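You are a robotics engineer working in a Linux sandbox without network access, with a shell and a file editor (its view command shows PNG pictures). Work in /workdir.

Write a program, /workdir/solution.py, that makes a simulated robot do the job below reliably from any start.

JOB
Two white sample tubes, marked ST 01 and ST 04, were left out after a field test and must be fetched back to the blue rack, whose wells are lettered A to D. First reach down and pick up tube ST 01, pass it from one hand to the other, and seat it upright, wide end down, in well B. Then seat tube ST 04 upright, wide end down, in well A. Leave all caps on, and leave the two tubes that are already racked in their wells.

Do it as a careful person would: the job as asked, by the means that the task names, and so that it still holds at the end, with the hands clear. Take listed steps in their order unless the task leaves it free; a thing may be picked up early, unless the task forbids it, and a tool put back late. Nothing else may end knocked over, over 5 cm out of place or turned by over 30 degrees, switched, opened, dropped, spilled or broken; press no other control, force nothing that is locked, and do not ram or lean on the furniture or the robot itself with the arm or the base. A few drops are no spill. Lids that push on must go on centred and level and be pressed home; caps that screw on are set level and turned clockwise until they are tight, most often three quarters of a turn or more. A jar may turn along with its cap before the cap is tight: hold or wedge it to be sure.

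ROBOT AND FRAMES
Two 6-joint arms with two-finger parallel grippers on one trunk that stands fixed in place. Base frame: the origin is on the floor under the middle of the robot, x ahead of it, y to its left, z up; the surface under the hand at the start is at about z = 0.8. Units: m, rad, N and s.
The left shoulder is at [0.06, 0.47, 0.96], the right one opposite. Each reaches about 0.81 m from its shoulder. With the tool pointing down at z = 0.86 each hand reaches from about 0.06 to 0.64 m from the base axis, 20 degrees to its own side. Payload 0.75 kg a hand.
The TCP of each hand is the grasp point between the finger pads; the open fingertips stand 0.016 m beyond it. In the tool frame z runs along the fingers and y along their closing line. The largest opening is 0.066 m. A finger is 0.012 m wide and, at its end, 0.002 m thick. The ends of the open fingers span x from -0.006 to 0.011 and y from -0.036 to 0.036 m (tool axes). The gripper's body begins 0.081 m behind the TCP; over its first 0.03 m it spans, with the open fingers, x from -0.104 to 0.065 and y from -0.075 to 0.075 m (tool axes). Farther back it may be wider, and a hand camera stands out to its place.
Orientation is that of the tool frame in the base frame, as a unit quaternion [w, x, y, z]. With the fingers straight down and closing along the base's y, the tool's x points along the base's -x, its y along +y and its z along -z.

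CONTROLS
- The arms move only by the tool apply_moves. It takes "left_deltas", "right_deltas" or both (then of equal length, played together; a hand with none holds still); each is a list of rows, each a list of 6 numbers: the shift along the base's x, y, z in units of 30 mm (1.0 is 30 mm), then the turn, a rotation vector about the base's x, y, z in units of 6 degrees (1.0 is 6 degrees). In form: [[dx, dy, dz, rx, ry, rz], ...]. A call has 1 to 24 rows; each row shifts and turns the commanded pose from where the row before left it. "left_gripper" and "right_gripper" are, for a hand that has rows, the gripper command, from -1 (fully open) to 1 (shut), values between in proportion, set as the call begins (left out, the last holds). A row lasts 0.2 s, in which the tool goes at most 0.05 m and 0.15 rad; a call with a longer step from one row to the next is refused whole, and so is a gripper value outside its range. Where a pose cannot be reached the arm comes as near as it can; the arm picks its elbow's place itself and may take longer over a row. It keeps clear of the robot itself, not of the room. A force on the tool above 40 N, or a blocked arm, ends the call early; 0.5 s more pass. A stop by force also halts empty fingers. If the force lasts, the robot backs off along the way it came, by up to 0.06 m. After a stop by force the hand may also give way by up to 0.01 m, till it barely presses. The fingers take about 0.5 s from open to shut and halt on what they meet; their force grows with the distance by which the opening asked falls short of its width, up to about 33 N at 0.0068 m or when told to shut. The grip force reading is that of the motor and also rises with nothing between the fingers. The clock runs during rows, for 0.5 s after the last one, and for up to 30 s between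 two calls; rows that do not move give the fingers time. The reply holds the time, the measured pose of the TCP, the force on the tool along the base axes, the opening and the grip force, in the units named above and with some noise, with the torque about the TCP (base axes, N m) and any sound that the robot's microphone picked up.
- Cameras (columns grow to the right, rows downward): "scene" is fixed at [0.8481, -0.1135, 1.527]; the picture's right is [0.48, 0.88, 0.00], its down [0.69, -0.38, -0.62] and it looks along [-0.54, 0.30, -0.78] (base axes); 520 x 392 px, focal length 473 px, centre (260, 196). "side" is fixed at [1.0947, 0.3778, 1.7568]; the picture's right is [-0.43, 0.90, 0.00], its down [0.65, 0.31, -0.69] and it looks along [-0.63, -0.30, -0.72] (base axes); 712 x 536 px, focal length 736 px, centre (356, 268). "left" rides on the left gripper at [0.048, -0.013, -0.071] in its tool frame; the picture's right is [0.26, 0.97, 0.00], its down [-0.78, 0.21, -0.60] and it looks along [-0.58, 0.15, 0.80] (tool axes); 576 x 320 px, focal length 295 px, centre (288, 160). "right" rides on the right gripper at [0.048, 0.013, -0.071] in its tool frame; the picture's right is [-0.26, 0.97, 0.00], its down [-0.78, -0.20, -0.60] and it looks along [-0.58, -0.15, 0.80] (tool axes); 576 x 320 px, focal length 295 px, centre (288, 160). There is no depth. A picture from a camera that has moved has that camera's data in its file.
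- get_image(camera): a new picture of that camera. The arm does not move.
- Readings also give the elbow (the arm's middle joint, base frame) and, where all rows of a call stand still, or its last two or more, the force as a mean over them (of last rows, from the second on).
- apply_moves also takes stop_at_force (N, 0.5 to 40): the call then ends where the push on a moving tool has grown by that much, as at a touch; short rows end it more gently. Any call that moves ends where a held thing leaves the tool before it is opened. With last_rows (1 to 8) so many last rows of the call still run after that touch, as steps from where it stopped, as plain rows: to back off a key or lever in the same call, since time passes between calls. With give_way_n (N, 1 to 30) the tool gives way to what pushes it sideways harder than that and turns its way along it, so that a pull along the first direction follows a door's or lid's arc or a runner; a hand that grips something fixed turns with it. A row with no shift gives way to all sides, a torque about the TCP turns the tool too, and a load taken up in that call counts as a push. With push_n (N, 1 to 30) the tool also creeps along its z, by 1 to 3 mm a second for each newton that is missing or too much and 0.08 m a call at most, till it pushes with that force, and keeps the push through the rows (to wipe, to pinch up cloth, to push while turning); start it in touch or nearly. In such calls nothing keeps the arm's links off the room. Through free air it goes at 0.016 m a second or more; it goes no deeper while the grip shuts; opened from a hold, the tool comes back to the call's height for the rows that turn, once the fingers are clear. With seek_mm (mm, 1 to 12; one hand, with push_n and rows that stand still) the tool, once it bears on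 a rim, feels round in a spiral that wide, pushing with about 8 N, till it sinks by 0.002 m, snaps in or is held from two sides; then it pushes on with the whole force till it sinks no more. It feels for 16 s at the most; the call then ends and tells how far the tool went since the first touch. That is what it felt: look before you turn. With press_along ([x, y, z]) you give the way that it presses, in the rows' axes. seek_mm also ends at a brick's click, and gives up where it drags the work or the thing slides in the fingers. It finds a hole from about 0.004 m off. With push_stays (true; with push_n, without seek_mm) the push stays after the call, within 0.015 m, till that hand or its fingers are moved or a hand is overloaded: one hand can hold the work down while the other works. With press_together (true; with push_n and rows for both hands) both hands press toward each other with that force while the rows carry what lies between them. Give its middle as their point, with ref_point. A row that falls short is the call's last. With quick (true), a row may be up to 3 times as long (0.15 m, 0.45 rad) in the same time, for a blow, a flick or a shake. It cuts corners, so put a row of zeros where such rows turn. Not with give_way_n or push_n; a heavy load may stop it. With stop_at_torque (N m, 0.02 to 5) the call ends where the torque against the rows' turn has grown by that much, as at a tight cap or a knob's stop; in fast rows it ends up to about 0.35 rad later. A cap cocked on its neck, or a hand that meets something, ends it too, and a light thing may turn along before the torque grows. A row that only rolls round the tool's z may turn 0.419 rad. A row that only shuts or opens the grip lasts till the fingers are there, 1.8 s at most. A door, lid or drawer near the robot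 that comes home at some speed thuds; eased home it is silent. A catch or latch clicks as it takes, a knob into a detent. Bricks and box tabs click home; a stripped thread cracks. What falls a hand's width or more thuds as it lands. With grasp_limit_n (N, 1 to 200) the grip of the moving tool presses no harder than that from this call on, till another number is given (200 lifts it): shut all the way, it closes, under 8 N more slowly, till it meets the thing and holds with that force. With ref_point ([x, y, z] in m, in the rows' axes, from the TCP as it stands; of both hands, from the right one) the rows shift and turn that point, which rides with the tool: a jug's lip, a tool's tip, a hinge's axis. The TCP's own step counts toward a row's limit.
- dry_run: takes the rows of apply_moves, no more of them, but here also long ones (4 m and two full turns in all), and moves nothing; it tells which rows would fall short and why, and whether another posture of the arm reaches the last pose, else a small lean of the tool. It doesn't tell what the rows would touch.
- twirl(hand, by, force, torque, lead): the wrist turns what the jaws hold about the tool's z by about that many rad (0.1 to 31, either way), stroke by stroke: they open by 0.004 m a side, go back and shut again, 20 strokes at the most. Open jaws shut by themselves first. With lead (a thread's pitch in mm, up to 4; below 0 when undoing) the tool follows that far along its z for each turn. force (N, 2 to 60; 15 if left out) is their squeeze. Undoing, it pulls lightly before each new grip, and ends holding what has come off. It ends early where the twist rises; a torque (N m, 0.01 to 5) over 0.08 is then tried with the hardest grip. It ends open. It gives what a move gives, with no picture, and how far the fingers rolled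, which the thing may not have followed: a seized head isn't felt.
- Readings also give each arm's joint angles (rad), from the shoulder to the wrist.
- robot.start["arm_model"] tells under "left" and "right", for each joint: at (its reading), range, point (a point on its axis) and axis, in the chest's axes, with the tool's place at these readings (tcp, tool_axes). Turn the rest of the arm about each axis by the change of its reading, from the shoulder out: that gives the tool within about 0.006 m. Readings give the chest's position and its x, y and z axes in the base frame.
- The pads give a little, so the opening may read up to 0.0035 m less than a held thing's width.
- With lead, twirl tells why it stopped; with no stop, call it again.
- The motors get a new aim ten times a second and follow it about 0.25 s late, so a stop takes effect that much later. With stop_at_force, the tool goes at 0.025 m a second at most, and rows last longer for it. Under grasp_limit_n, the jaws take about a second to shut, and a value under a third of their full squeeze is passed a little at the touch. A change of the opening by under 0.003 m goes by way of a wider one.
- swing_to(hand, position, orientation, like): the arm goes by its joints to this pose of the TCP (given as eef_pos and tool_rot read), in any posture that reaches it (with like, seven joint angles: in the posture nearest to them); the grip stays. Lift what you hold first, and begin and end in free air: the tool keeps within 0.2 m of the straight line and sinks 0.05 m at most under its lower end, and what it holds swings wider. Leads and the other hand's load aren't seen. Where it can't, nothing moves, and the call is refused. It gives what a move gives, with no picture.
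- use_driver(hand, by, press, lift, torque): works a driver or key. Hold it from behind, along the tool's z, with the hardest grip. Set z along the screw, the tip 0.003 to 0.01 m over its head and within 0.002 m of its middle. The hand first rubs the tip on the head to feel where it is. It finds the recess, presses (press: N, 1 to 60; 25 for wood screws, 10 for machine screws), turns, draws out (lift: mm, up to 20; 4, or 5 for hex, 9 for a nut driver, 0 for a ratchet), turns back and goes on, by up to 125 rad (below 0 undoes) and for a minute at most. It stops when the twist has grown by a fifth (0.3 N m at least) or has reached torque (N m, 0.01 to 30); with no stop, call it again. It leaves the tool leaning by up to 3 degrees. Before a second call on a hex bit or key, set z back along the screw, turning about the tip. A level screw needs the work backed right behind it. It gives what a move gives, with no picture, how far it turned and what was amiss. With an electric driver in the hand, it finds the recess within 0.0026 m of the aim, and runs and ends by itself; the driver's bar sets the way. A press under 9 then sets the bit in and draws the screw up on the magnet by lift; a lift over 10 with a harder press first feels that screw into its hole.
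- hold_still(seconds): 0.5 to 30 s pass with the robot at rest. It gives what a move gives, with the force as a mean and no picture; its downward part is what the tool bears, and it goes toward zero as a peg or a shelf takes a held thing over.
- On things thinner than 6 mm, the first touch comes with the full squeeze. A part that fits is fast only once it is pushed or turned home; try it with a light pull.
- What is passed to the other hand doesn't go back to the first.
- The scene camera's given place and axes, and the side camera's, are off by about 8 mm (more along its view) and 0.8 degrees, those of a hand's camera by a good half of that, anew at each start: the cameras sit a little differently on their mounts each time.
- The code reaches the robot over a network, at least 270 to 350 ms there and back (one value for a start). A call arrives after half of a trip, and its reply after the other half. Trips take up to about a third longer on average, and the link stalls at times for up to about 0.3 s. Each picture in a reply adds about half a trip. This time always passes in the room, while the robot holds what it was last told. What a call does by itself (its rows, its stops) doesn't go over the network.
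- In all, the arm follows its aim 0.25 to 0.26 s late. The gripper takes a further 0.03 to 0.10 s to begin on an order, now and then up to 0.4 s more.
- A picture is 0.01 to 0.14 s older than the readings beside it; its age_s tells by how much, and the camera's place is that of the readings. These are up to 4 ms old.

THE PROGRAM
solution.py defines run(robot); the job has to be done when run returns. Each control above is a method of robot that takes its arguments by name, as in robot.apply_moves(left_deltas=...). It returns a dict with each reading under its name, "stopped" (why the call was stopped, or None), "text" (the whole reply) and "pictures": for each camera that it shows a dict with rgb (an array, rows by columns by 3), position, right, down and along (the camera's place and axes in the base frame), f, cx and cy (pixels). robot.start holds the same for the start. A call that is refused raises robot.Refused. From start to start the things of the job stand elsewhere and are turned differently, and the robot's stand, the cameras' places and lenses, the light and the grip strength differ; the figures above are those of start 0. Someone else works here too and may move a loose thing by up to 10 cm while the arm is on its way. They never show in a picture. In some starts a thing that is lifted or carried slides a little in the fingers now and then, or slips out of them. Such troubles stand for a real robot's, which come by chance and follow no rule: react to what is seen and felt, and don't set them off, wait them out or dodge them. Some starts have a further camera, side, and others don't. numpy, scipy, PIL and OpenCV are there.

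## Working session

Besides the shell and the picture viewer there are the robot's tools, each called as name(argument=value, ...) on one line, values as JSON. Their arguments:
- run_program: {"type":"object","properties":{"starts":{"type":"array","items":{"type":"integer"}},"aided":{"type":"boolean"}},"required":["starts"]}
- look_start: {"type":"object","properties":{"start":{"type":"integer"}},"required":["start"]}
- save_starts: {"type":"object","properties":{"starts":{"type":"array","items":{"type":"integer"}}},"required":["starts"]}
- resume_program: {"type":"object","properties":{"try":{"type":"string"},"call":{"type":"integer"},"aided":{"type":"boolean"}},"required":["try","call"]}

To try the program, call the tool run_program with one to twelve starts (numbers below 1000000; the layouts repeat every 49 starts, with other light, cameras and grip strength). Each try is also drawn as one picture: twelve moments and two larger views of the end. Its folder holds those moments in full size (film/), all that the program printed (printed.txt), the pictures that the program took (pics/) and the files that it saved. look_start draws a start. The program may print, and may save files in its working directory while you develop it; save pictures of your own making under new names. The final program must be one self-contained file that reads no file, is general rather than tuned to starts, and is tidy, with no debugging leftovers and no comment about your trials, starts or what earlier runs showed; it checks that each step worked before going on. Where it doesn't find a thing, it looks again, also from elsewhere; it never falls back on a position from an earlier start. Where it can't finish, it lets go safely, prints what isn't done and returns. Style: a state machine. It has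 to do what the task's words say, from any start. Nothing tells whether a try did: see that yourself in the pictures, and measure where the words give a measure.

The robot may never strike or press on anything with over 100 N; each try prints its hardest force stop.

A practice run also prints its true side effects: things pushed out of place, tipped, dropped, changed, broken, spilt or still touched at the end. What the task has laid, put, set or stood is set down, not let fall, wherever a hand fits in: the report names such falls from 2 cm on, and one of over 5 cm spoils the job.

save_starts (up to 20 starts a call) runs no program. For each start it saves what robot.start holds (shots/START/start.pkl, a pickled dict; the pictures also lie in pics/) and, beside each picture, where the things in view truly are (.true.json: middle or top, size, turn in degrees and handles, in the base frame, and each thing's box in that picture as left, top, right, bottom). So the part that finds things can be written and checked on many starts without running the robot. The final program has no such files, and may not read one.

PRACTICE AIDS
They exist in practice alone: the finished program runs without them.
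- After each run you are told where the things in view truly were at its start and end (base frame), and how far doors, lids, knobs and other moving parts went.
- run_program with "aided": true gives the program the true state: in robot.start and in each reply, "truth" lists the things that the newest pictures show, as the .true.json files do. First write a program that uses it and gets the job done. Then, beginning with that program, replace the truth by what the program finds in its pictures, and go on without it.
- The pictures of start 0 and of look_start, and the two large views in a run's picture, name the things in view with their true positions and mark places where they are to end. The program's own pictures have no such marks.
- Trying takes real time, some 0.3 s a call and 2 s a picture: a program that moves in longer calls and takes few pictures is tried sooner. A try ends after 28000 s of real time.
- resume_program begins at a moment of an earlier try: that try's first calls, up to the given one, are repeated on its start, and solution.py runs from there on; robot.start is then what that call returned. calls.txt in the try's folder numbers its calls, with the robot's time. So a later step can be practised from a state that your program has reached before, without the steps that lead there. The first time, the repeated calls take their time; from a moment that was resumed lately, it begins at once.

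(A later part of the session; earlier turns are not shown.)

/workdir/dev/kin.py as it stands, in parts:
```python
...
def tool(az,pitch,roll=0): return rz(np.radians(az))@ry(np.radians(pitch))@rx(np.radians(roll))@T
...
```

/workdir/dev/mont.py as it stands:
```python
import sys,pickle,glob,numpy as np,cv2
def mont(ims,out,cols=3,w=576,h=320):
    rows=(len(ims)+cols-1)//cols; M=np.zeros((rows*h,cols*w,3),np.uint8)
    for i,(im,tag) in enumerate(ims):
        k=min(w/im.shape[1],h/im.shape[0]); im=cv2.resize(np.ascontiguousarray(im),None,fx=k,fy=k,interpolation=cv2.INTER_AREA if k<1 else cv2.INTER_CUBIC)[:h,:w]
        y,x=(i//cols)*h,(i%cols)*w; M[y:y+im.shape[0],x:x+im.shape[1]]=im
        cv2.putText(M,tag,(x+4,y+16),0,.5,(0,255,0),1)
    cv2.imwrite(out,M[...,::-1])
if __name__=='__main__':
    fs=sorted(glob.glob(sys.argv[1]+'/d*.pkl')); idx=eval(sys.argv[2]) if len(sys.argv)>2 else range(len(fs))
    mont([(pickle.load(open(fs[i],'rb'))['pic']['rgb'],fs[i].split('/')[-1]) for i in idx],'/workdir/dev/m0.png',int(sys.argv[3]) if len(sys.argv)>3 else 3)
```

```bash
cd /workdir; cat > dev/p0_base.py <<'E'
"""Fetches the sample tubes ST 01 and ST 04 back to wells B and A of the blue rack."""
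import itertools

import cv2
import numpy as np
from scipy.ndimage import gaussian_filter1d, maximum_filter1d
from scipy.spatial.transform import Rotation

UP = np.array([0.0, 0.0, 1.0])
TABLE_Z = 0.8
DEG = np.pi / 180
RANDOM = np.random.default_rng(0)


# ------------------------------------------------------------------ geometry

def unit(v):
    return v / np.maximum(np.linalg.norm(v, axis=-1, keepdims=True), 1e-12)


def turn(vector):
    return Rotation.from_rotvec(vector).as_matrix()


def turn_vector(matrix):
    return Rotation.from_matrix(matrix).as_rotvec()


def about(axis, angle):
    """Rotation matrix about the x (0), y (1) or z (2) axis."""
    i, j = (axis + 1) % 3, (axis + 2) % 3
    matrix = np.eye(3)
    matrix[i, i] = matrix[j, j] = np.cos(angle)
    matrix[j, i], matrix[i, j] = np.sin(angle), -np.sin(angle)
    return matrix


def angle_between(a, b):
    return np.arctan2(np.linalg.norm(np.cross(a, b)), np.dot(a, b))


def swing(a, b):
    """The least rotation that takes direction a to direction b."""
    return turn(unit(np.cross(a, b)) * angle_between(a, b))


def ramp(value, full):
    return np.clip(value / full, 0.0, 1.0)


class Pose:
    """A rigid frame: position p and axes R (as columns)."""

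    def __init__(self, p, R=None):
        self.p = np.array(p, float)
        self.R = np.eye(3) if R is None else np.array(R, float)

    def __matmul__(self, other):
        return Pose(self.point(other.p), self.R @ other.R)

    @property
    def axis(self):
        return self.R[:, 2]

    def inverse(self):
        return Pose(-self.R.T @ self.p, self.R.T)

    def point(self, local):
        return np.asarray(local) @ self.R.T + self.p

    def local(self, points):
        return (points - self.p) @ self.R

    def at(self, height):
        """The point at this height on the frame's z axis."""
        return self.p + np.multiply.outer(height, self.axis)

    def shifted(self, offset):
        return Pose(self.p + offset, self.R)

    def turned(self, rotation, pivot):
        return Pose(pivot + rotation @ (self.p - pivot), rotation @ self.R)

    def nudged(self, step, pivot):
        """Turned by step[3:] about the pivot, then shifted by step[:3]."""
        return self.turned(turn(step[3:]), pivot).shifted(step[:3])


def anneal(score, start, spread, rounds=6, count=300):
    """Random search for the best score near a start; score takes rows of parameters."""
    best, spread = np.array(start, float), np.array(spread, float)
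    for _ in range(rounds):
        trials = best + RANDOM.normal(size=(count, len(best))) * spread
        trials[0] = best
        scores = score(trials)
        best = trials[np.argmax(scores)]
        spread *= 0.65
    return best, scores.max()

E
cat > dev/p1_vision.py <<'E'

# -------------------------------------------------------------------- pictures

BRIGHTER = np.ones(3) / 3
LESS_BLUE = np.array([0.8, 0.2, -0.5])
ANY_CHANGE = np.zeros(3)


class View:
    """A picture, its camera's pose, and a mask of the pixels that show the room."""

    def __init__(self, picture):
        rgb = np.asarray(picture["rgb"], np.float32)[..., :3]
        self.image = np.dstack([rgb, np.ones(rgb.shape[:2], np.float32)])
        self.camera = Pose(picture["position"], Rotation.from_matrix(np.column_stack(
            [picture["right"], picture["down"], picture["along"]])).as_matrix())
        self.f = picture["f"]
        self.centre = np.array([picture["cx"], picture["cy"]]) - 0.5

    def project(self, points):
        q = self.camera.local(points)
        return q[..., :2] / np.maximum(q[..., 2:], 1e-4) * self.f + self.centre

    def rays(self, pixels):
        return unit(np.insert((pixels - self.centre) / self.f, 2, 1.0, -1)) @ self.camera.R.T

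    def pixel_size(self, point):
        return max(self.camera.local(point)[2], 0.02) / self.f

    def sample(self, pixels):
        """The colours at these pixels, and whether each is in sight."""
        flat = np.clip(pixels.reshape(-1, 2), -9, 9999).astype(np.float32)
        padded = np.pad(flat, ((0, -len(flat) % 512), (0, 0))).reshape(-1, 512, 2)
        found = cv2.remap(self.image, padded, None, cv2.INTER_LINEAR).reshape(-1, 4)
        found = found[:len(flat)].reshape(*pixels.shape[:-1], 4)
        return found[..., :3], found[..., 3] > 0.99

    def look(self, points):
        return self.sample(self.project(points))

    def hide(self, corners, margin=0):
        """Masks the convex body with these corners."""
        corners = corners[self.camera.local(corners)[:, 2] > 0.005]
        if len(corners) > 2:
            hull = cv2.convexHull(self.project(corners).round().astype(np.int32))
            mask = np.zeros(self.image.shape[:2], np.uint8)
            cv2.fillConvexPoly(mask, hull, 1)
            cv2.polylines(mask, [hull], True, 1, 2 * margin + 1)
            self.image[mask > 0, 3] = 0


class Edges:
    """Short stretches of a model's edges, each with the colour change expected across it."""
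    STEPS = np.linspace(0.1, 0.9, 7)

    def __init__(self):
        self.points, self.across, self.change = [], [], []

    def add(self, points, across, change):
        self.points.append(points)
        self.across.append(np.broadcast_to(across, points.shape))
        self.change.append(change)

    def line(self, a, b, across, change, pieces=1):
        for i in range(pieces):
            self.add(a + np.outer((i + self.STEPS) / pieces, b - a), across, change)

    def arc(self, centre, first, second, radius, span, change, across=None):
        angles = span[0] + self.STEPS * (span[1] - span[0])
        radial = np.outer(np.cos(angles), first) + np.outer(np.sin(angles), second)
        self.add(centre + radius * radial, radial if across is None else across, change)

    def drop(self, is_hidden):
        keep = ~is_hidden(np.array(self.points)).any(1)
        self.points, self.across, self.change = (
            list(itertools.compress(part, keep)) for part in (self.points, self.across, self.change))


def measure_edges(view, edges, pivot, offsets):
    """Per stretch in sight: the edge strength at each pixel offset across it, and the
    pixels that it travels per unit of shift and of turn about the pivot."""
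    points, across, change = map(np.array, (edges.points, edges.across, edges.change))
    if not len(points):
        return np.zeros((0, len(offsets))), np.zeros((0, 6))
    pixels = view.project(points)
    normals = unit(np.gradient(pixels, axis=1))[..., ::-1] * [1, -1]
    outward = view.project(points + 1e-4 * across) - pixels
    normals *= np.sign((normals * outward).sum((1, 2)))[:, None, None]
    colours, seen = view.sample(pixels[:, :, None] + normals[:, :, None] * offsets[:, None])
    clear = seen.all(1)
    pitch = offsets[1] - offsets[0]
    slope = gaussian_filter1d(colours.mean(1), 0.8 / pitch, axis=1, order=1, mode="nearest") / pitch
    strength = np.where(change.any(1)[:, None], np.maximum(np.einsum("ntc,nc->nt", slope, change), 0),
                        np.sqrt((slope ** 2).mean(2)))
    strength[maximum_filter1d(~clear, int(4 / pitch) + 1, axis=1)] = 0
    middle = len(Edges.STEPS) // 2
    centre, normal = points[:, middle], normals[:, middle]
    shift = np.stack([((view.project(centre + 1e-5 * e) - pixels[:, middle]) * normal).sum(1) / 1e-5
                      for e in np.eye(3)], 1)
    usable = clear[:, len(offsets) // 2] & (view.camera.local(centre)[:, 2] > 0.02)
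    return strength[usable], np.hstack([shift, np.cross(centre - pivot, shift)])[usable]


class Fit:
    """A fitted pose, with its uncertainty and how many of its edges were in sight and found."""

    def __init__(self, pose, covariance=None, in_sight=0, found=0):
        self.pose, self.in_sight, self.found = pose, in_sight, found
        self.error = np.full(6, np.inf) if covariance is None else np.sqrt(np.diag(covariance))
        self.support = found / max(in_sight, 1)


def fit_edges(views, model, pose, anchor, slack, prior=None, reaches=(5, 3, 2)):
    """Moves a model until its edges lie on those of the pictures.

    model(pose, view) gives its Edges. The anchor is the model's point about which it is
    turned; slack (6 x 6) is the covariance of that point's shift and turn from the prior pose.
    """
    prior = prior or pose
    stiffness = np.linalg.inv(slack)
    fit = Fit(pose)
    for reach in reaches:
        pivot = pose.point(anchor)
        offsets = np.arange(-reach - 3, reach + 3.1, 0.5)
        strength, motion = (np.vstack(part) for part in zip(
            *(measure_edges(view, model(pose, view), pivot, offsets) for view in views)))
        if len(motion) < 6:
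            return Fit(pose)
        drift = np.r_[pivot - prior.point(anchor), turn_vector(pose.R @ prior.R.T)]
        merit = strength / (strength + 10)
        rows = np.arange(len(motion))
        basis = np.linalg.cholesky(np.linalg.inv(stiffness + motion.T @ motion * 8 / len(rows) / reach ** 2))

        def score(trials):
            steps = trials @ basis.T
            places = np.clip((steps @ motion.T - offsets[0]) * 2, 0, len(offsets) - 1).round().astype(int)
            return merit[rows, places].sum(1) - 0.1 * ((steps + drift) @ stiffness * (steps + drift)).sum(1)

        step = basis @ anneal(score, np.zeros(6), np.ones(6), count=600)[0] if reach > 2 else np.zeros(6)
        before, here, after = strength[:, :-2], strength[:, 1:-1], strength[:, 2:]
        peaks = (here > before) & (here >= after) & (np.minimum(before, after) > 0)
        places = offsets[1:-1] + 0.25 * (after - before) / np.maximum(2 * here - before - after, 1e-6)
        for _ in range(4):
            misses = places - (motion @ step)[:, None]
            weights = peaks * merit[:, 1:-1] / (1 + (misses / 0.8) ** 2) ** 2
            best = weights.argmax(1)
            weight = weights[rows, best] / 0.35 ** 2
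            normal = stiffness + motion.T @ (motion * weight[:, None])
            step = np.linalg.solve(normal, motion.T @ (weight * places[rows, best]) - stiffness @ drift)
        pose = pose.nudged(step, pivot)
        found = peaks[rows, best] & (np.abs(misses[rows, best]) < 1) & (here[rows, best] > 3)
        fit = Fit(pose, np.linalg.inv(normal), len(rows), int(found.sum()))
    return fit


def slack_of(shift, tilt):
    return np.diag(np.r_[np.broadcast_to(shift, 3), np.broadcast_to(tilt, 3)] ** 2)


def facing(points, axes, camera):
    """Directions square to an axis: toward the camera, and sideways to it."""
    toward = camera - points
    toward = unit(toward - (toward * axes).sum(-1, keepdims=True) * axes)
    return toward, np.cross(axes, toward)


def add_outline(edges, view, centre, axis, radius, heights, change, pieces=1):
    """Adds both outlines of a cylinder."""
    toward, side = facing(centre, axis, view.camera.p)
    lean = min(radius / max((view.camera.p - centre) @ toward, radius), 0.9)
    for sign in (-1, 1):
        out = lean * toward + sign * np.sqrt(1 - lean ** 2) * side
        low, high = (centre + h * axis + radius * out for h in heights)
        edges.line(low, high, out, change, pieces)


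# ---------------------------------------------------------------------- fingers

def finger_outline(side, opening):
    """A finger's outline as its hand's camera sees it, in the tool frame."""
    outline = np.array([[0.0135, 0.0237, -0.02], [0.0081, 0.0012, 0.016],
                        [-0.0017, 0.0012, 0.016], [-0.0186, 0.0066, -0.02]])
    return (outline + [0, opening / 2, 0]) * [1, side, 1]


def finger_corners(side, opening):
    """Corners of a wedge that encloses a finger, in the tool frame."""
    corners = np.array([(x, y, z) for z, xs, ys in ((0.017, (-0.003, 0.009), (0, 0.003)),
                                                    (-0.045, (-0.028, 0.030), (0, 0.024)))
                        for x in xs for y in ys])
    return (corners + [0, opening / 2, 0]) * [1, side, 1]


def fit_fingers(view, tool, opening):
    """Finds the tool frame from the dark outline of the open fingers."""
    def model(pose, _):
        edges = Edges()
        for side in (-1, 1):
            a, b, c, d = pose.point(finger_outline(side, opening))
            edges.line(b, (a + b) / 2, pose.R[:, 0], BRIGHTER, 3)
            edges.line(b, c, pose.axis, BRIGHTER, 2)
            edges.line(c, (c + d) / 2, -pose.R[:, 0], BRIGHTER, 3)
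        return edges

    edges = model(tool, view)
    points = np.array(edges.points)[:, 3]
    pixels = view.project(points)
    along = unit(view.project(np.array(edges.points)[:, 4]) - pixels)[:, ::-1] * [1, -1]
    outward = view.project(points + 1e-3 * np.array(edges.across)[:, 3]) - pixels
    normals = along * np.sign((along * outward).sum(1, keepdims=True))

    def score(shifts):
        pixels = view.project(points + shifts[:, None])
        total = 0
        for gap in (3, 7):
            outer, inner = (np.log(view.sample(pixels + s * gap * normals)[0].mean(-1) + 25) for s in (1, -1))
            total = total + np.clip(outer - inner, -0.7, 0.7).mean(1) - 0.3 * inner.mean(1)
        return total

    shift = anneal(score, np.zeros(3), np.full(3, 0.005), rounds=7, count=1500)[0]
    return fit_edges([view], model, tool.shifted(shift), np.zeros(3), slack_of(0.005, 0.5 * DEG), tool)


# ------------------------------------------------------------------------ tubes
# A tube's frame has its origin in the middle of the foot and z toward the cap.

TUBE_LENGTH = 0.195
FOOT_RADIUS = 0.0205
SHAFT_RADIUS = 0.0095
CAP_RADIUS = 0.011
TUBE_MIDDLE = 0.125
# Height and radius of the places by which a tube is known.
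TUBE_SPOTS = np.array([
    (0.058, 0.0145), (0.081, 0.0100),                                       # collar, brown band
    (0.096, 0.0095), (0.111, 0.0095), (0.126, 0.0095), (0.141, 0.0095), (0.156, 0.0095),  # shaft
    (0.168, 0.0090), (0.187, 0.0110)])                                      # dark band, cap


def tube_pose(middle, axis):
    axis = unit(axis)
    return Pose(middle - TUBE_MIDDLE * axis, swing(UP, axis) if axis[2] > -0.99 else about(0, np.pi))


def tube_likeness(view, middles, axes):
    """How much the picture looks like a tube at each of these places: 0 to 1."""
    toward, side = (v[:, None, None] for v in facing(middles, axes, view.camera.p))
    heights, radii = TUBE_SPOTS.T[:, :, None, None]
    lateral = np.array([-1.4, -0.55, 0, 0.55, 1.4])[:, None]
    forward = np.sqrt(np.maximum(1 - lateral ** 2, 0))
    colours, seen = view.look(middles[:, None, None] + (heights - TUBE_MIDDLE) * axes[:, None, None]
                              + radii * (lateral * side + forward * toward))
    logs = np.log(colours + 20)
    light = logs.mean(-1)[:, :, 1:4]
    shown = seen[:, :, 1:4].all(-1)

    def step(bright, dark, full):
        contrast = np.clip((light[:, bright] - light[:, dark]) / full, -1, 1)
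        return np.where(shown[:, bright] & shown[:, dark], (contrast.mean(1) + contrast.min(1)) / 2, 0.3)

    bands = step(6, 7, 0.5) + step(8, 7, 0.5) + step(2, 1, 0.3) + 0.7 * step(0, 1, 0.3)
    outline = np.abs(logs[:, :, [0, 4]] - logs[:, :, [1, 3]]).max(-1)
    outline = np.where(seen[:, :, [0, 4]] & seen[:, :, [1, 3]], ramp(outline, 0.25), 0.3).mean(1).min(1)
    shaft = light[:, 2:7].max(-1)
    both = shown[:, 2:6] & shown[:, 3:7]
    uneven = np.where(both, ramp(np.abs(np.diff(shaft)), 0.4), 0.3).mean(1)
    tint = np.where(shown[:, 2:7], ramp(np.ptp(logs[:, 2:7, 1:4], axis=-1).min(-1), 0.5), 0.3).mean(1)
    murky = np.where(shown[:, 2:7], ramp(np.log(130) - shaft, 0.8), 0.2).mean(1)
    return (bands + 2 * outline - 2 * uneven - tint - 2 * murky) / 5.7


def tube_edges(pose, view):
    edges = Edges()
    for radius, heights, pieces in ((0.0137, (0.018, 0.046), 2), (0.0145, (0.053, 0.063), 1),
                                    (0.0101, (0.076, 0.088), 1), (SHAFT_RADIUS, (0.090, 0.162), 5),
                                    (0.0088, (0.167, 0.175), 1), (CAP_RADIUS, (0.179, 0.192), 1)):
        add_outline(edges, view, pose.p, pose.axis, radius, heights, ANY_CHANGE, pieces)
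    toward, side = facing(pose.at(TUBE_MIDDLE), pose.axis, view.camera.p)
    eye = pose.local(view.camera.p)[2]
    rings = [(0.0890, SHAFT_RADIUS, BRIGHTER), (0.1630, SHAFT_RADIUS, -BRIGHTER), (0.0522, 0.0135, BRIGHTER),
             (0.1775, CAP_RADIUS if eye > 0.1775 else 0.0088, BRIGHTER)]
    for (height, radius, change), span in itertools.product(rings, ((-0.9, 0), (0, 0.9))):
        edges.arc(pose.at(height), toward, side, radius, span, change, pose.axis)
    if eye > 0:
        for span in ((-1.5, -0.75), (-0.75, 0), (0, 0.75), (0.75, 1.5)):
            edges.arc(pose.p, toward, side, FOOT_RADIUS, span, ANY_CHANGE)
    return edges


def tube_corners(pose):
    """Corners of two convex bodies that together enclose a tube."""
    ring = np.array([(np.cos(a), np.sin(a), 0) for a in np.arange(8) * np.pi / 4])
    return [pose.point(np.vstack([radius * ring + h * UP for h in heights]))
            for radius, heights in ((0.015, (0, 0.066)), (CAP_RADIUS, (0.066, TUBE_LENGTH)))]


def search_tubes(view, middles, axes, slack, most=4):
    """The tubes that a picture shows at or near the given trial places, as (likeness, Fit)."""
    within = view.look(middles)[1] | view.look(middles + 0.04 * axes)[1] | view.look(middles - 0.04 * axes)[1]
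    middles, axes = middles[within], axes[within]
    if not len(middles):
        return []
    scores = np.concatenate([tube_likeness(view, middles[i:i + 4000], axes[i:i + 4000])
                             for i in range(0, len(middles), 4000)])
    found = []
    for _ in range(most):
        i = np.argmax(scores)
        if scores[i] < 0.3:
            break
        spread = np.minimum(np.sqrt(np.diag(slack)), np.r_[[0.003] * 3, [3 * DEG] * 3])
        best, _ = anneal(lambda x: tube_likeness(view, x[:, :3], unit(x[:, 3:])),
                         np.r_[middles[i], axes[i]], spread, rounds=4, count=150)
        reach = int(np.clip(0.004 / view.pixel_size(middles[i]), 3, 10))
        fit = fit_edges([view], tube_edges, tube_pose(best[:3], best[3:]), TUBE_MIDDLE * UP, slack,
                        tube_pose(middles[i], axes[i]), (reach, 3, 2))
        found.append((tube_likeness(view, fit.pose.at(TUBE_MIDDLE)[None], fit.pose.axis[None])[0], fit))
        sight = unit(middles[i] - view.camera.p)
        scores[np.linalg.norm(np.cross(middles - middles[i], sight), axis=1) < 0.015] = -1
    return sorted(found, key=lambda pair: -pair[0] - pair[1].support)


# ------------------------------------------------------------------------- rack
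# The rack's frame lies on the table amid the wells, with y toward A and the letters at -x.

WELL_Y = {"A": 0.099, "B": 0.033, "C": -0.033, "D": -0.099}
WELL_FLOOR, WELL_RIM = 0.008, 0.038
WELL_RADIUS, WALL_RADIUS = 0.0235, 0.0275
PLATE = np.array([(-0.046, -0.135), (0.038, -0.135), (0.038, 0.135), (-0.046, 0.135)])


def well_pose(rack, letter):
    return rack @ Pose([0, WELL_Y[letter], WELL_FLOOR])


def blueness(colours):
    return ramp((colours[..., 2] - colours[..., 0]) / (colours[..., 2] + colours[..., 0] + 20) - 0.12, 0.15)


def rack_likeness(view, origins, rotations):
    """How much the picture looks like the rack in each of these poses: 0 to 1."""
    def rectangle(margin):
        corners = PLATE + np.sign(PLATE) * margin
        return np.vstack([np.linspace(corners[i - 1], corners[i], 6 + 6 * (i % 2 == 0), endpoint=False)
                          for i in range(4)])

    rims = [(0.02 * np.cos(a), y + 0.02 * np.sin(a), WELL_RIM) for y in WELL_Y.values() for a in range(6)]
    inside = np.vstack([np.insert(rectangle(-0.006), 2, WELL_FLOOR, 1), rims])
    outside = np.insert(np.vstack([rectangle(0.008), rectangle(0.025)]), 2, 0.004, 1)
    total = 0
    for points, sign in ((inside, 1), (outside, -1)):
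        colours, seen = view.look(origins[:, None] + np.einsum("nij,kj->nki", rotations, points))
        total = total + np.where(seen, sign * (blueness(colours) - 0.5), 0).mean(1)
    return total


def rack_edges(pose, view):
    edges = Edges()
    x, y = pose.R[:, 0], pose.R[:, 1]
    eye = pose.local(view.camera.p)
    for well in WELL_Y.values():
        centre = pose.point([0, well, WELL_RIM])
        toward, side = facing(centre, pose.axis, view.camera.p)
        for start in np.arange(-6, 6) * np.pi / 6:
            span = (start, start + np.pi / 6)
            near = abs(start + np.pi / 12) < np.pi / 2
            edges.arc(centre, toward, side, WELL_RADIUS, span, BRIGHTER)
            edges.arc(centre, toward, side, WALL_RADIUS, span, -BRIGHTER if near else ANY_CHANGE)
        add_outline(edges, view, pose.point([0, well, 0]), pose.axis, WALL_RADIUS, (0.012, 0.034), ANY_CHANGE)
    for a, b in zip(PLATE, np.roll(PLATE, -1, 0)):
        out = unit(np.array([b[1] - a[1], a[0] - b[0]]))
        faces_camera = (eye[:2] - a) @ out > 0
        for height, change in (((WELL_FLOOR, -BRIGHTER), (0, LESS_BLUE)) if faces_camera
                               else ((WELL_FLOOR, LESS_BLUE),)):
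            edges.line(pose.point([*a, height]), pose.point([*b, height]), out[0] * x + out[1] * y, change,
                       round(np.linalg.norm(b - a) / 0.027))

    def behind_a_wall(points):
        local = pose.local(points)
        sight = (eye - local) / np.maximum(eye[2] - local[..., 2:], 1e-3)
        rises = np.maximum(WELL_RIM - local[..., 2:], 0) * np.linspace(0.1, 1, 8)
        passing = local[..., None, :2] + rises[..., None] * sight[..., None, :2]
        distance = np.min([np.hypot(passing[..., 0], passing[..., 1] - well) for well in WELL_Y.values()], 0)
        return (distance.min(-1) < WALL_RADIUS - 0.0005) & (local[..., 2] < WELL_RIM - 0.001)

    edges.drop(behind_a_wall)
    return edges


def fit_rack(view, rack, shift, tilt):
    """The rack as this picture shows it, within about this shift and tilt of where it is expected."""
    def score(steps):
        return rack_likeness(view, rack.p + steps[:, :3], turn(steps[:, 3:]) @ rack.R)

    spread = np.r_[np.broadcast_to(shift, 3), np.broadcast_to(tilt, 3)]
    step, likeness = anneal(lambda steps: score(steps) - 0.004 * ((steps / spread) ** 2).sum(1),
                            np.zeros(6), spread, rounds=7, count=500)
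    if likeness < 0.15:
        return Fit(rack)
    reach = int(np.clip(0.008 / view.pixel_size(rack.p), 4, 12))
    return fit_edges([view], rack_edges, rack.nudged(step, rack.p), np.zeros(3), slack_of(shift, tilt), rack,
                     (reach, 4, 3, 2))


def search_rack(view):
    """The rack anywhere on the table, in both of the ways round that it might stand."""
    rows, columns = np.nonzero(blueness(view.image) * view.image[..., 3] > 0.9)
    rays = view.rays(np.column_stack([columns, rows]))
    rays = rays[rays[:, 2] < -0.1]
    places = view.camera.p + rays * ((TABLE_Z + 0.02 - view.camera.p[2]) / rays[:, 2:])
    places = places[(np.abs(places[:, :2] - [0.55, 0]) < [0.38, 0.6]).all(1)]
    if len(places) < 50:
        return []
    origins = places[RANDOM.integers(len(places), size=8000)] - 0.02 * UP
    rotations = turn(np.outer(RANDOM.uniform(-np.pi / 2, np.pi / 2, len(origins)), UP))
    i = np.argmax(rack_likeness(view, origins, rotations))
    return [fit_rack(view, Pose(origins[i], rotations[i] @ about(2, half_turn)), (0.015, 0.015, 0.008),
                     (DEG, DEG, 6 * DEG)) for half_turn in (0, np.pi)]

E
cat > dev/lib.py <<'E'
import glob,pickle,json,os,sys,time
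sys.path.insert(0,'/workdir/dev')
for _f in sorted(glob.glob('/workdir/dev/p[0-9]_*.py')): exec(compile(open(_f).read(),_f,'exec'))
from mont import mont
def q2R(q): return Rotation.from_quat([q[1],q[2],q[3],q[0]]).as_matrix()
def start(s): return pickle.load(open(f'/workdir/shots/{s}/start.pkl','rb'))
def truth(s):
    T={}
    for f in glob.glob(f'/workdir/shots/{s}/pics/*.true.json'):
        for t in json.load(open(f))['things']: T[(t['name'],tuple(t.get('centre',t.get('top'))))]=t
    A=[np.array(k[1]) for k in T if k[0]=='rack well A'][0]
    loose=sorted([(np.array(k[1])-[0,0,.095],t['yaw']) for k,t in T.items() if k[0]=='sample tube' and k[1][2]<.9],key=lambda a:-a[0][0])
    return Pose(A-[0,.099,.008]),loose
def draw(view,edgesets,k=2,box=None):
    im=cv2.resize(view.image[...,:3]*(.6+.4*view.image[...,3:]),None,fx=k,fy=k,interpolation=cv2.INTER_CUBIC).clip(0,255).astype(np.uint8).copy(); allp=[]
    for e in edgesets:
        for p in e.points:
            uv=(view.project(p)+.5)*k-.5
            if np.abs(uv).max()<5000: cv2.polylines(im,[(uv*16).astype(np.int32)],False,(0,255,0),1,cv2.LINE_AA,4); allp.append(uv)
    if box and allp:
        a=np.vstack(allp); lo=np.maximum(a.min(0)-box*k,0).astype(int); hi=(a.max(0)+box*k).astype(int)
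        c=im[lo[1]:hi[1],lo[0]:hi[0]]
        if c.size: im=c
    return im
E
cat > dev/t5.py <<'E'
from lib import *
ims=[]
for s in range(60):
    d=start(s); rack,loose=truth(s); line=f'{s:2d}'
    for cam in('scene','side'):
        v=View(d['pictures'][cam]); t=time.time(); F=search_rack(v)
        if not F: line+=' none'; continue
        F.sort(key=lambda f:-f.pose.R[0,0]); f=F[0]
        line+=f' | {cam} {f.found}/{f.in_sight} rev {F[1].found}/{F[1].in_sight} d {((f.pose.p-rack.p)*1000).round()} r {(turn_vector(f.pose.R)/DEG).round(1)} {time.time()-t:.1f}s'
        if s<6: ims.append((draw(v,[rack_edges(f.pose,v)],3,10),f'{s}{cam}'))
    if s<24 or F[0].support<.6 or F[0].found<F[1].found: print(line)
mont(ims,'dev/m0.png',4,450,400)
E
python3 dev/t5.py
```

```text
 0 | scene 110/135 rev 89/124 d [-7.  2. -1.] r [ 0.3 -0.4 -0.2] 1.1s | side 112/137 rev 92/133 d [-14.  -2. -12.] r [-1.   0.2 -0.3] 0.7s
 1 | scene 104/119 rev 78/111 d [-1.  1.  1.] r [ 0.8  0.2 -0. ] 0.7s | side 104/140 rev 83/140 d [-1. -8. -4.] r [-0.6 -0.  -0.4] 0.7s
 2 | scene 88/108 rev 74/109 d [ -5. -18.  -6.] r [-0.6  0.3  0.8] 0.6s | side 96/141 rev 85/141 d [  1.  -6. -15.] r [ 0.1  0.7 -0.4] 0.6s
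 3 | scene 93/126 rev 87/120 d [12. -2. -4.] r [-0.6  1.   0. ] 0.7s | side 106/140 rev 78/136 d [-11. -14. -18.] r [-0.7  0.5  0.2] 0.7s
 4 | scene 108/143 rev 93/135 d [ 1.  6. 10.] r [0.3 1.9 0.2] 0.7s | side 109/140 rev 95/141 d [ -9.  -8. -16.] r [-0.7  0.4  0.2] 1.0s
 5 | scene 101/132 rev 80/121 d [ 6.  4. -8.] r [ 1.2  0.4 -0.3] 0.7s | side 107/137 rev 93/132 d [8. 7. 5.] r [-0.   2.1  0.1] 0.7s
 6 | scene 88/118 rev 76/111 d [  4. -11.  10.] r [-0.7  2.2  0.2] 0.7s | side 116/140 rev 91/140 d [  2.  -8. -14.] r [-0.9  0.1  0.5] 0.9s
 7 | scene 100/135 rev 81/132 d [-11.   3.  12.] r [ 0.4  2.4 -0.2] 0.6s | side 54/107 rev 35/112 d [-11.  11.  -8.] r [ 1.   0.9 -0.1] 0.7s
 8 | scene 91/121 rev 84/119 d [ 16. -11.   5.] r [-0.4  2.7  0.8] 0.6s | side 107/140 rev 87/133 d [ -5. -18.  -5.] r [-1.3  0.1  0.6] 0.6s
 9 | scene 109/133 rev 94/124 d [-10.   7.   2.] r [-0.1  2.5 -0.1] 0.6s | side 118/141 rev 92/134 d [ -2. -10.  -5.] r [-1.1  0.4  0.4] 0.7s
10 | scene 83/110 rev 71/103 d [-16.   2. -20.] r [-0.8  2.   1.1] 0.8s | side 119/140 rev 99/140 d [  6. -21.  -2.] r [-1.1  0.   0.5] 0.8s
11 | scene 73/109 rev 65/107 d [3. 3. 0.] r [0.2 0.1 0.3] 0.7s | side 116/140 rev 86/136 d [ 3. -8. -5.] r [-1.6  0.5  0.4] 0.7s
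12 | scene 95/130 rev 84/122 d [-2. -1. -7.] r [-0.1  2.3 -0.3] 0.6s | side 109/134 rev 95/131 d [ 3. -2. -4.] r [ 0.3  2.2 -0.4] 0.7s
13 | scene 84/110 rev 71/109 d [ -4.  19. -13.] r [1.9 0.4 0.8] 0.9s | side 102/136 rev 90/133 d [-0.  3. -5.] r [-0.5 -0.   0.4] 0.7s
14 | scene 83/122 rev 74/118 d [ -3.  13. -19.] r [ 0.1 -0.1 -0.1] 0.7s | side 95/131 rev 84/129 d [ -0.   3. -10.] r [ 0.3 -0.2  0.2] 0.7s
15 | scene 115/141 rev 91/135 d [ -2. -33.  -7.] r [-1.9  0.1  0.1] 0.7s | side 87/131 rev 87/126 d [-3.  0. -4.] r [-0.  -0.7 -0.2] 0.7s
16 | scene 111/141 rev 77/133 d [ 14.  12. -23.] r [ 0.1 -0.9  0.9] 0.7s | side 104/130 rev 86/130 d [  3.  -3. -10.] r [-0.2 -0.   0.1] 0.8s
17 | scene 106/137 rev 88/133 d [ 0. -5.  5.] r [-1.2  2.2  0.8] 0.9s | side 84/110 rev 73/108 d [-7. -2. -8.] r [-0.3 -0.1 -0.7] 0.7s
18 | scene 102/134 rev 84/134 d [-22. -10.  -3.] r [-0.2  0.6  0.6] 0.7s | side 102/142 rev 87/141 d [-6. -1. -3.] r [ 0.8  0.6 -0. ] 0.9s
19 | scene 106/136 rev 85/131 d [-11.   7.  -2.] r [ 0.7  0.3 -0.5] 0.9s | side 98/120 rev 79/112 d [-0.  8. -6.] r [0.8 0.4 0.1] 0.9s
20 | scene 104/141 rev 86/131 d [-12.   5.  -1.] r [ 0.7  1.8 -0.3] 0.8s | side 105/132 rev 85/130 d [14. 13. -7.] r [ 0.4  1.5 -0.2] 0.8s
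21 | scene 86/118 rev 78/117 d [9. 6. 8.] r [ 1.2  0.6 -0.4] 0.7s | side 118/131 rev 96/129 d [-13. -20. -14.] r [-1.   0.5  1. ] 0.7s
22 | scene 108/141 rev 89/133 d [-14.  -5.  -5.] r [ 0.6  1.9 -0.5] 0.7s | side 104/136 rev 87/132 d [ -6. -12. -13.] r [-0.6  2.   0.1] 0.6s
23 | scene 93/132 rev 84/131 d [16.  5.  4.] r [ 0.4  1.1 -0.4] 0.7s | side 117/141 rev 92/137 d [  9.  15. -10.] r [ 1.2  0.4 -0.6] 0.9s
```

View /workdir/dev/m0.png

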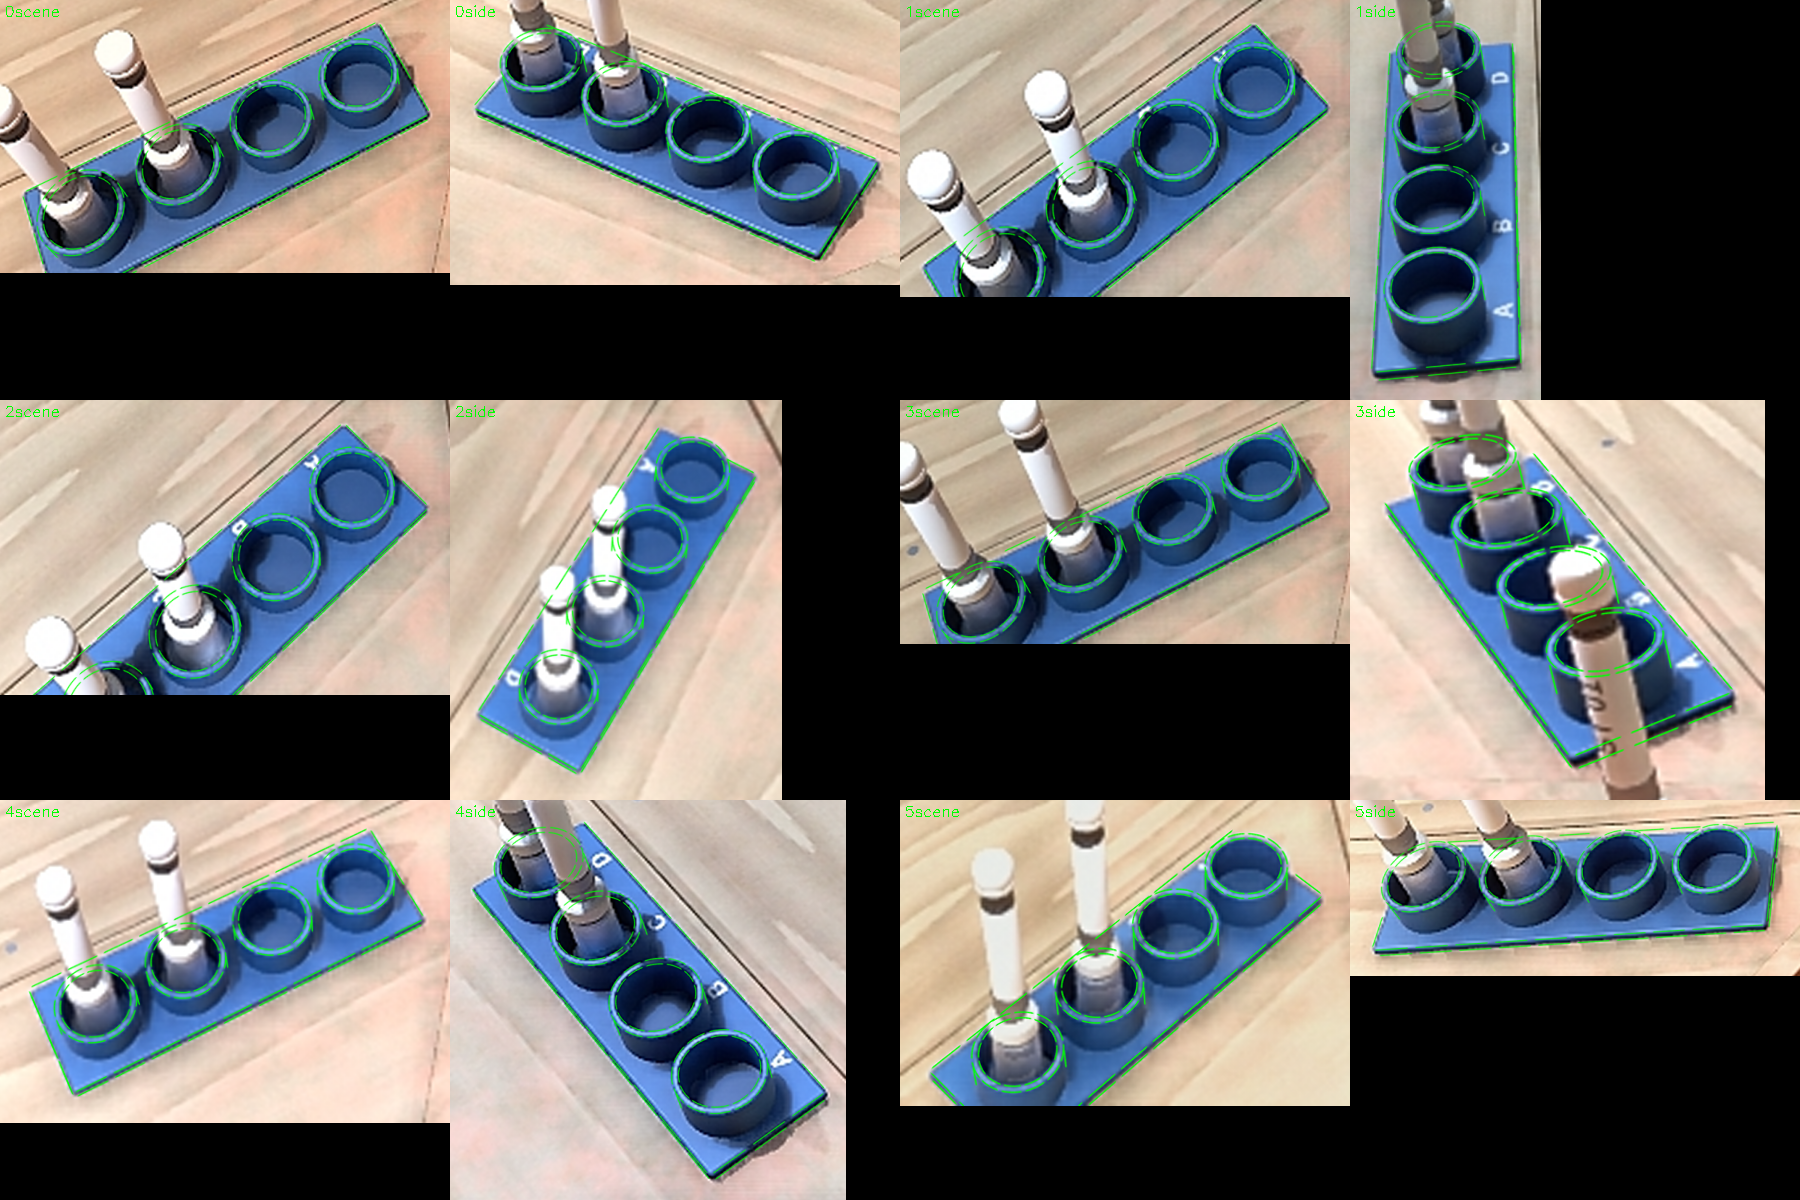

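```bash
cd /workdir; cat >> dev/lib.py <<'E'
def hand_view(pic,r,h,cal=None):
    """returns view with camera corrected by finger calibration"""
    v=View(pic); tool=Pose(r[h+'_eef_pos'],q2R(r[h+'_tool_rot']))
    if cal is None:
        f=fit_fingers(v,tool,r[h+'_width']); cal=f.pose.inverse()@v.camera; v.ffit=f
    v.camera=tool@cal; v.cal=cal; v.tool=tool
    for s in(-1,1): v.hide(tool.point(finger_corners(s,r[h+'_width'])),3)
    return v
E
cat > dev/t6.py <<'E'
from lib import *
ims=[];D=[];out=[]
for s in range(60):
    d=start(s); rack,loose=truth(s); line=f'{s:2d}'
    for h in('left','right'):
        v=hand_view(d['pictures'][h],d,h); f=v.ffit; dd=v.tool.local(f.pose.p); D.append(dd*[1,1 if h=='left' else -1,1])
        if f.support<.85: print(s,h,f.found,f.in_sight,(dd*1000).round(1))
        if h=='right':
            g=fit_rack(v,rack,.008,4*DEG) if 0 else None
            best=None
            # rotate about the camera
            sc=lambda x:rack_likeness(v,v.camera.p+np.einsum('nij,j->ni',turn(x[:,3:]),rack.p-v.camera.p)+x[:,:3],turn(x[:,3:])@rack.R)
            x,l=anneal(sc,np.zeros(6),[.005]*3+[4*DEG]*3,7,500)
            g=fit_rack(v,rack.nudged(x,v.camera.p),.008,3*DEG)
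            E=rack@g.pose.inverse()
            out.append((s,g.found,g.in_sight,((E.point(v.tool.p)-v.tool.p)*1000).round().tolist(),(turn_vector(E.R)/DEG).round(1).tolist()))
            if s<9: ims.append((draw(v,[rack_edges(g.pose,v)],1),f'{s}'))
print(np.mean(D,0)*1000,np.std(D,0)*1000)
for o in out[:30]: print(o)
print([o for o in out if o[1]<.6*o[2]])
mont(ims,'dev/m0.png',3)
E
python3 dev/t6.py
```

```text
0 left 13 16 [-1.1 -1.5 -1.5]
0 right 13 16 [-4.6 -6.7  6.6]
3 left 12 16 [ 0.9 -3.7 -0.9]
4 left 13 16 [-7.3 -1.4  9.6]
4 right 12 16 [ 3.3 -2.   6.3]
5 right 12 16 [ 1.9 -7.8  1.3]
7 left 13 16 [-7.5  1.8  3.7]
7 right 13 16 [0.4 3.1 6.7]
8 left 13 16 [-2.2 -1.2  0.7]
11 left 12 16 [ 6.5  0.4 -5.4]
11 right 13 16 [ 2.7 -0.5  4. ]
12 left 13 16 [-1.8  8.   6.4]
12 right 12 16 [8.2 7.1 2.2]
13 left 12 16 [-0.8 -2.7  0.9]
13 right 13 16 [ 0.9 -4.4  6. ]
14 right 13 16 [-4.  -6.2  7.9]
15 left 13 16 [ 3.6 -1.6 -0.5]
15 right 13 16 [ 0.9 -7.2  4.5]
19 left 13 16 [ 0.1  3.6 10.4]
19 right 13 16 [ 8.1 -0.6  5.4]
20 left 12 16 [2.7 0.8 1.6]
20 right 12 16 [ 3.8 -2.8 -6.3]
21 right 12 16 [-0.5 -3.6  3.2]
23 right 12 16 [9.9 0.4 3.2]
24 left 13 16 [ 2.8 -3.1 -4.4]
25 left 13 16 [-0.8 -1.   3.7]
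25 right 13 16 [-4.1  4.2 -1.3]
26 left 12 16 [ 1.3 -1.2  2.8]
27 left 13 16 [-3.4  2.7 -0.8]
27 right 12 16 [ 0.8  5.7 -7.2]
28 right 13 16 [-6.   2.9  8.6]
29 left 13 16 [-9.9  5.   6.7]
29 right 11 16 [ 1.7 -0.1  0.8]
31 left 13 16 [ 0.  -2.3 -2.9]
31 right 13 16 [ 4.  -7.5  7.2]
32 left 12 16 [-1.8 -0.   2.8]
32 right 13 16 [ 1.  -0.4  5.5]
33 left 13 16 [ 0.1 -0.3 -0.5]
34 left 12 16 [ 2.7 -7.5  3.2]
34 right 13 16 [-1.5  0.4 -1.8]
35 right 13 16 [1.8 0.7 0.3]
36 left 13 16 [3.9 0.7 1.4]
36 right 13 16 [-1.7  6.7  1.3]
37 left 13 16 [-4.1 -0.2  2.9]
37 right 13 16 [2.1 0.5 4.8]
38 right 13 16 [ 1.5 -2.1  1.2]
39 right 13 16 [-6.   1.3  4.7]
40 left 13 16 [0.3 2.7 4.6]
40 right 13 16 [ 0.3 -5.1 11.9]
41 left 13 16 [ 7.5  1.3 10. ]
41 right 13 16 [ 2.9 -2.2 -2. ]
43 left 13 16 [ 3.2 -1.1 -4.7]
43 right 13 16 [ 9.6  1.7 -2.7]
44 left 13 16 [0.5 1.3 8.2]
44 right 12 16 [ 3.9 -2.2  9. ]
45 right 13 16 [ 2.8  1.  -0.5]
46 left 13 16 [-7.9 -0.7  0.7]
46 right 13 16 [-0.8 -1.   9.9]
47 left 12 16 [3.2 5.  2.1]
48 left 12 16 [-0.  -3.3  0.8]
48 right 13 16 [ 1.2 -0.   1.2]
49 left 13 16 [ 1.5 -3.5 -2.2]
49 right 13 16 [-2.5 -0.9  1.6]
50 left 13 16 [-5.   2.6  8.5]
51 left 13 16 [ 1.7 -1.3  5.2]
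52 right 13 16 [ 0.1  1.4 -0.7]
53 left 13 16 [-0.7 -0.5 -3.2]
53 right 13 16 [1.1 1.4 5.3]
55 right 13 16 [-2.8 -0.3 10.7]
56 left 13 16 [ 0.7 -0.1  1.3]
56 right 13 16 [ 1.2  3.5 -5.9]
57 right 12 16 [ 1.5  6.8 -2.6]
58 right 12 16 [ 7.1 -0.2 -1.3]
59 left 12 16 [  8.    1.8 -11.4]
59 right 11 16 [6.3 1.1 1.8]
[-0.13188486  0.17360478  3.29629284] [4.2992889  3.3937843  4.65206584]
(0, 69, 98, [17.0, -8.0, 6.0], [-1.3, 4.4, 1.5])
(1, 64, 95, [11.0, -3.0, 8.0], [-1.0, 1.9, -0.5])
(2, 79, 110, [10.0, -2.0, 7.0], [1.0, 3.4, -2.4])
(3, 65, 94, [9.0, -6.0, 5.0], [-1.2, 5.6, -2.6])
(4, 86, 112, [10.0, 1.0, 11.0], [1.5, 4.1, 0.9])
(5, 82, 114, [2.0, 5.0, 12.0], [5.1, 3.4, 3.0])
(6, 74, 107, [9.0, 8.0, 8.0], [0.9, 0.8, 0.7])
(7, 74, 102, [11.0, -1.0, 6.0], [-0.7, 3.1, -1.1])
(8, 94, 125, [14.0, -6.0, 10.0], [-0.5, 3.4, -0.0])
(9, 84, 113, [11.0, -6.0, 7.0], [-0.2, 1.1, 2.7])
(10, 72, 97, [14.0, -4.0, 8.0], [-1.4, 0.4, 0.5])
(11, 83, 108, [19.0, -10.0, 10.0], [-2.0, 5.9, 5.8])
(12, 84, 110, [10.0, -6.0, 8.0], [-0.1, 5.1, -0.3])
(13, 98, 128, [2.0, 7.0, 13.0], [5.4, 4.0, -2.2])
(14, 82, 112, [17.0, -6.0, 9.0], [-1.3, 2.2, 3.0])
(15, 71, 98, [16.0, -5.0, 5.0], [-2.6, 2.5, -0.4])
(16, 78, 110, [16.0, -5.0, 6.0], [-1.8, 2.7, -0.1])
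(17, 72, 106, [6.0, -1.0, 7.0], [1.4, 4.0, 1.4])
(18, 72, 101, [11.0, 1.0, 3.0], [-1.6, -0.0, 0.0])
(19, 86, 108, [9.0, -6.0, 9.0], [2.0, 6.8, 2.5])
(20, 92, 124, [15.0, -11.0, 10.0], [-1.9, 4.4, 2.1])
(21, 72, 93, [10.0, -7.0, 8.0], [2.0, 8.8, -1.4])
(22, 75, 110, [8.0, -3.0, 9.0], [2.3, 5.0, -2.4])
(23, 96, 125, [10.0, -6.0, 7.0], [-1.0, 2.8, 1.7])
(24, 94, 124, [13.0, -8.0, 14.0], [0.5, 7.6, 0.1])
(25, 82, 112, [12.0, -4.0, 9.0], [-1.3, 1.2, 1.4])
(26, 84, 120, [17.0, -12.0, 13.0], [-1.7, 2.2, 0.7])
(27, 80, 111, [7.0, 0.0, 7.0], [1.0, 5.7, -3.0])
(28, 81, 111, [17.0, -3.0, 11.0], [-1.4, 2.7, 2.3])
(29, 90, 114, [6.0, -1.0, 8.0], [2.6, 4.7, 0.1])
[]
```

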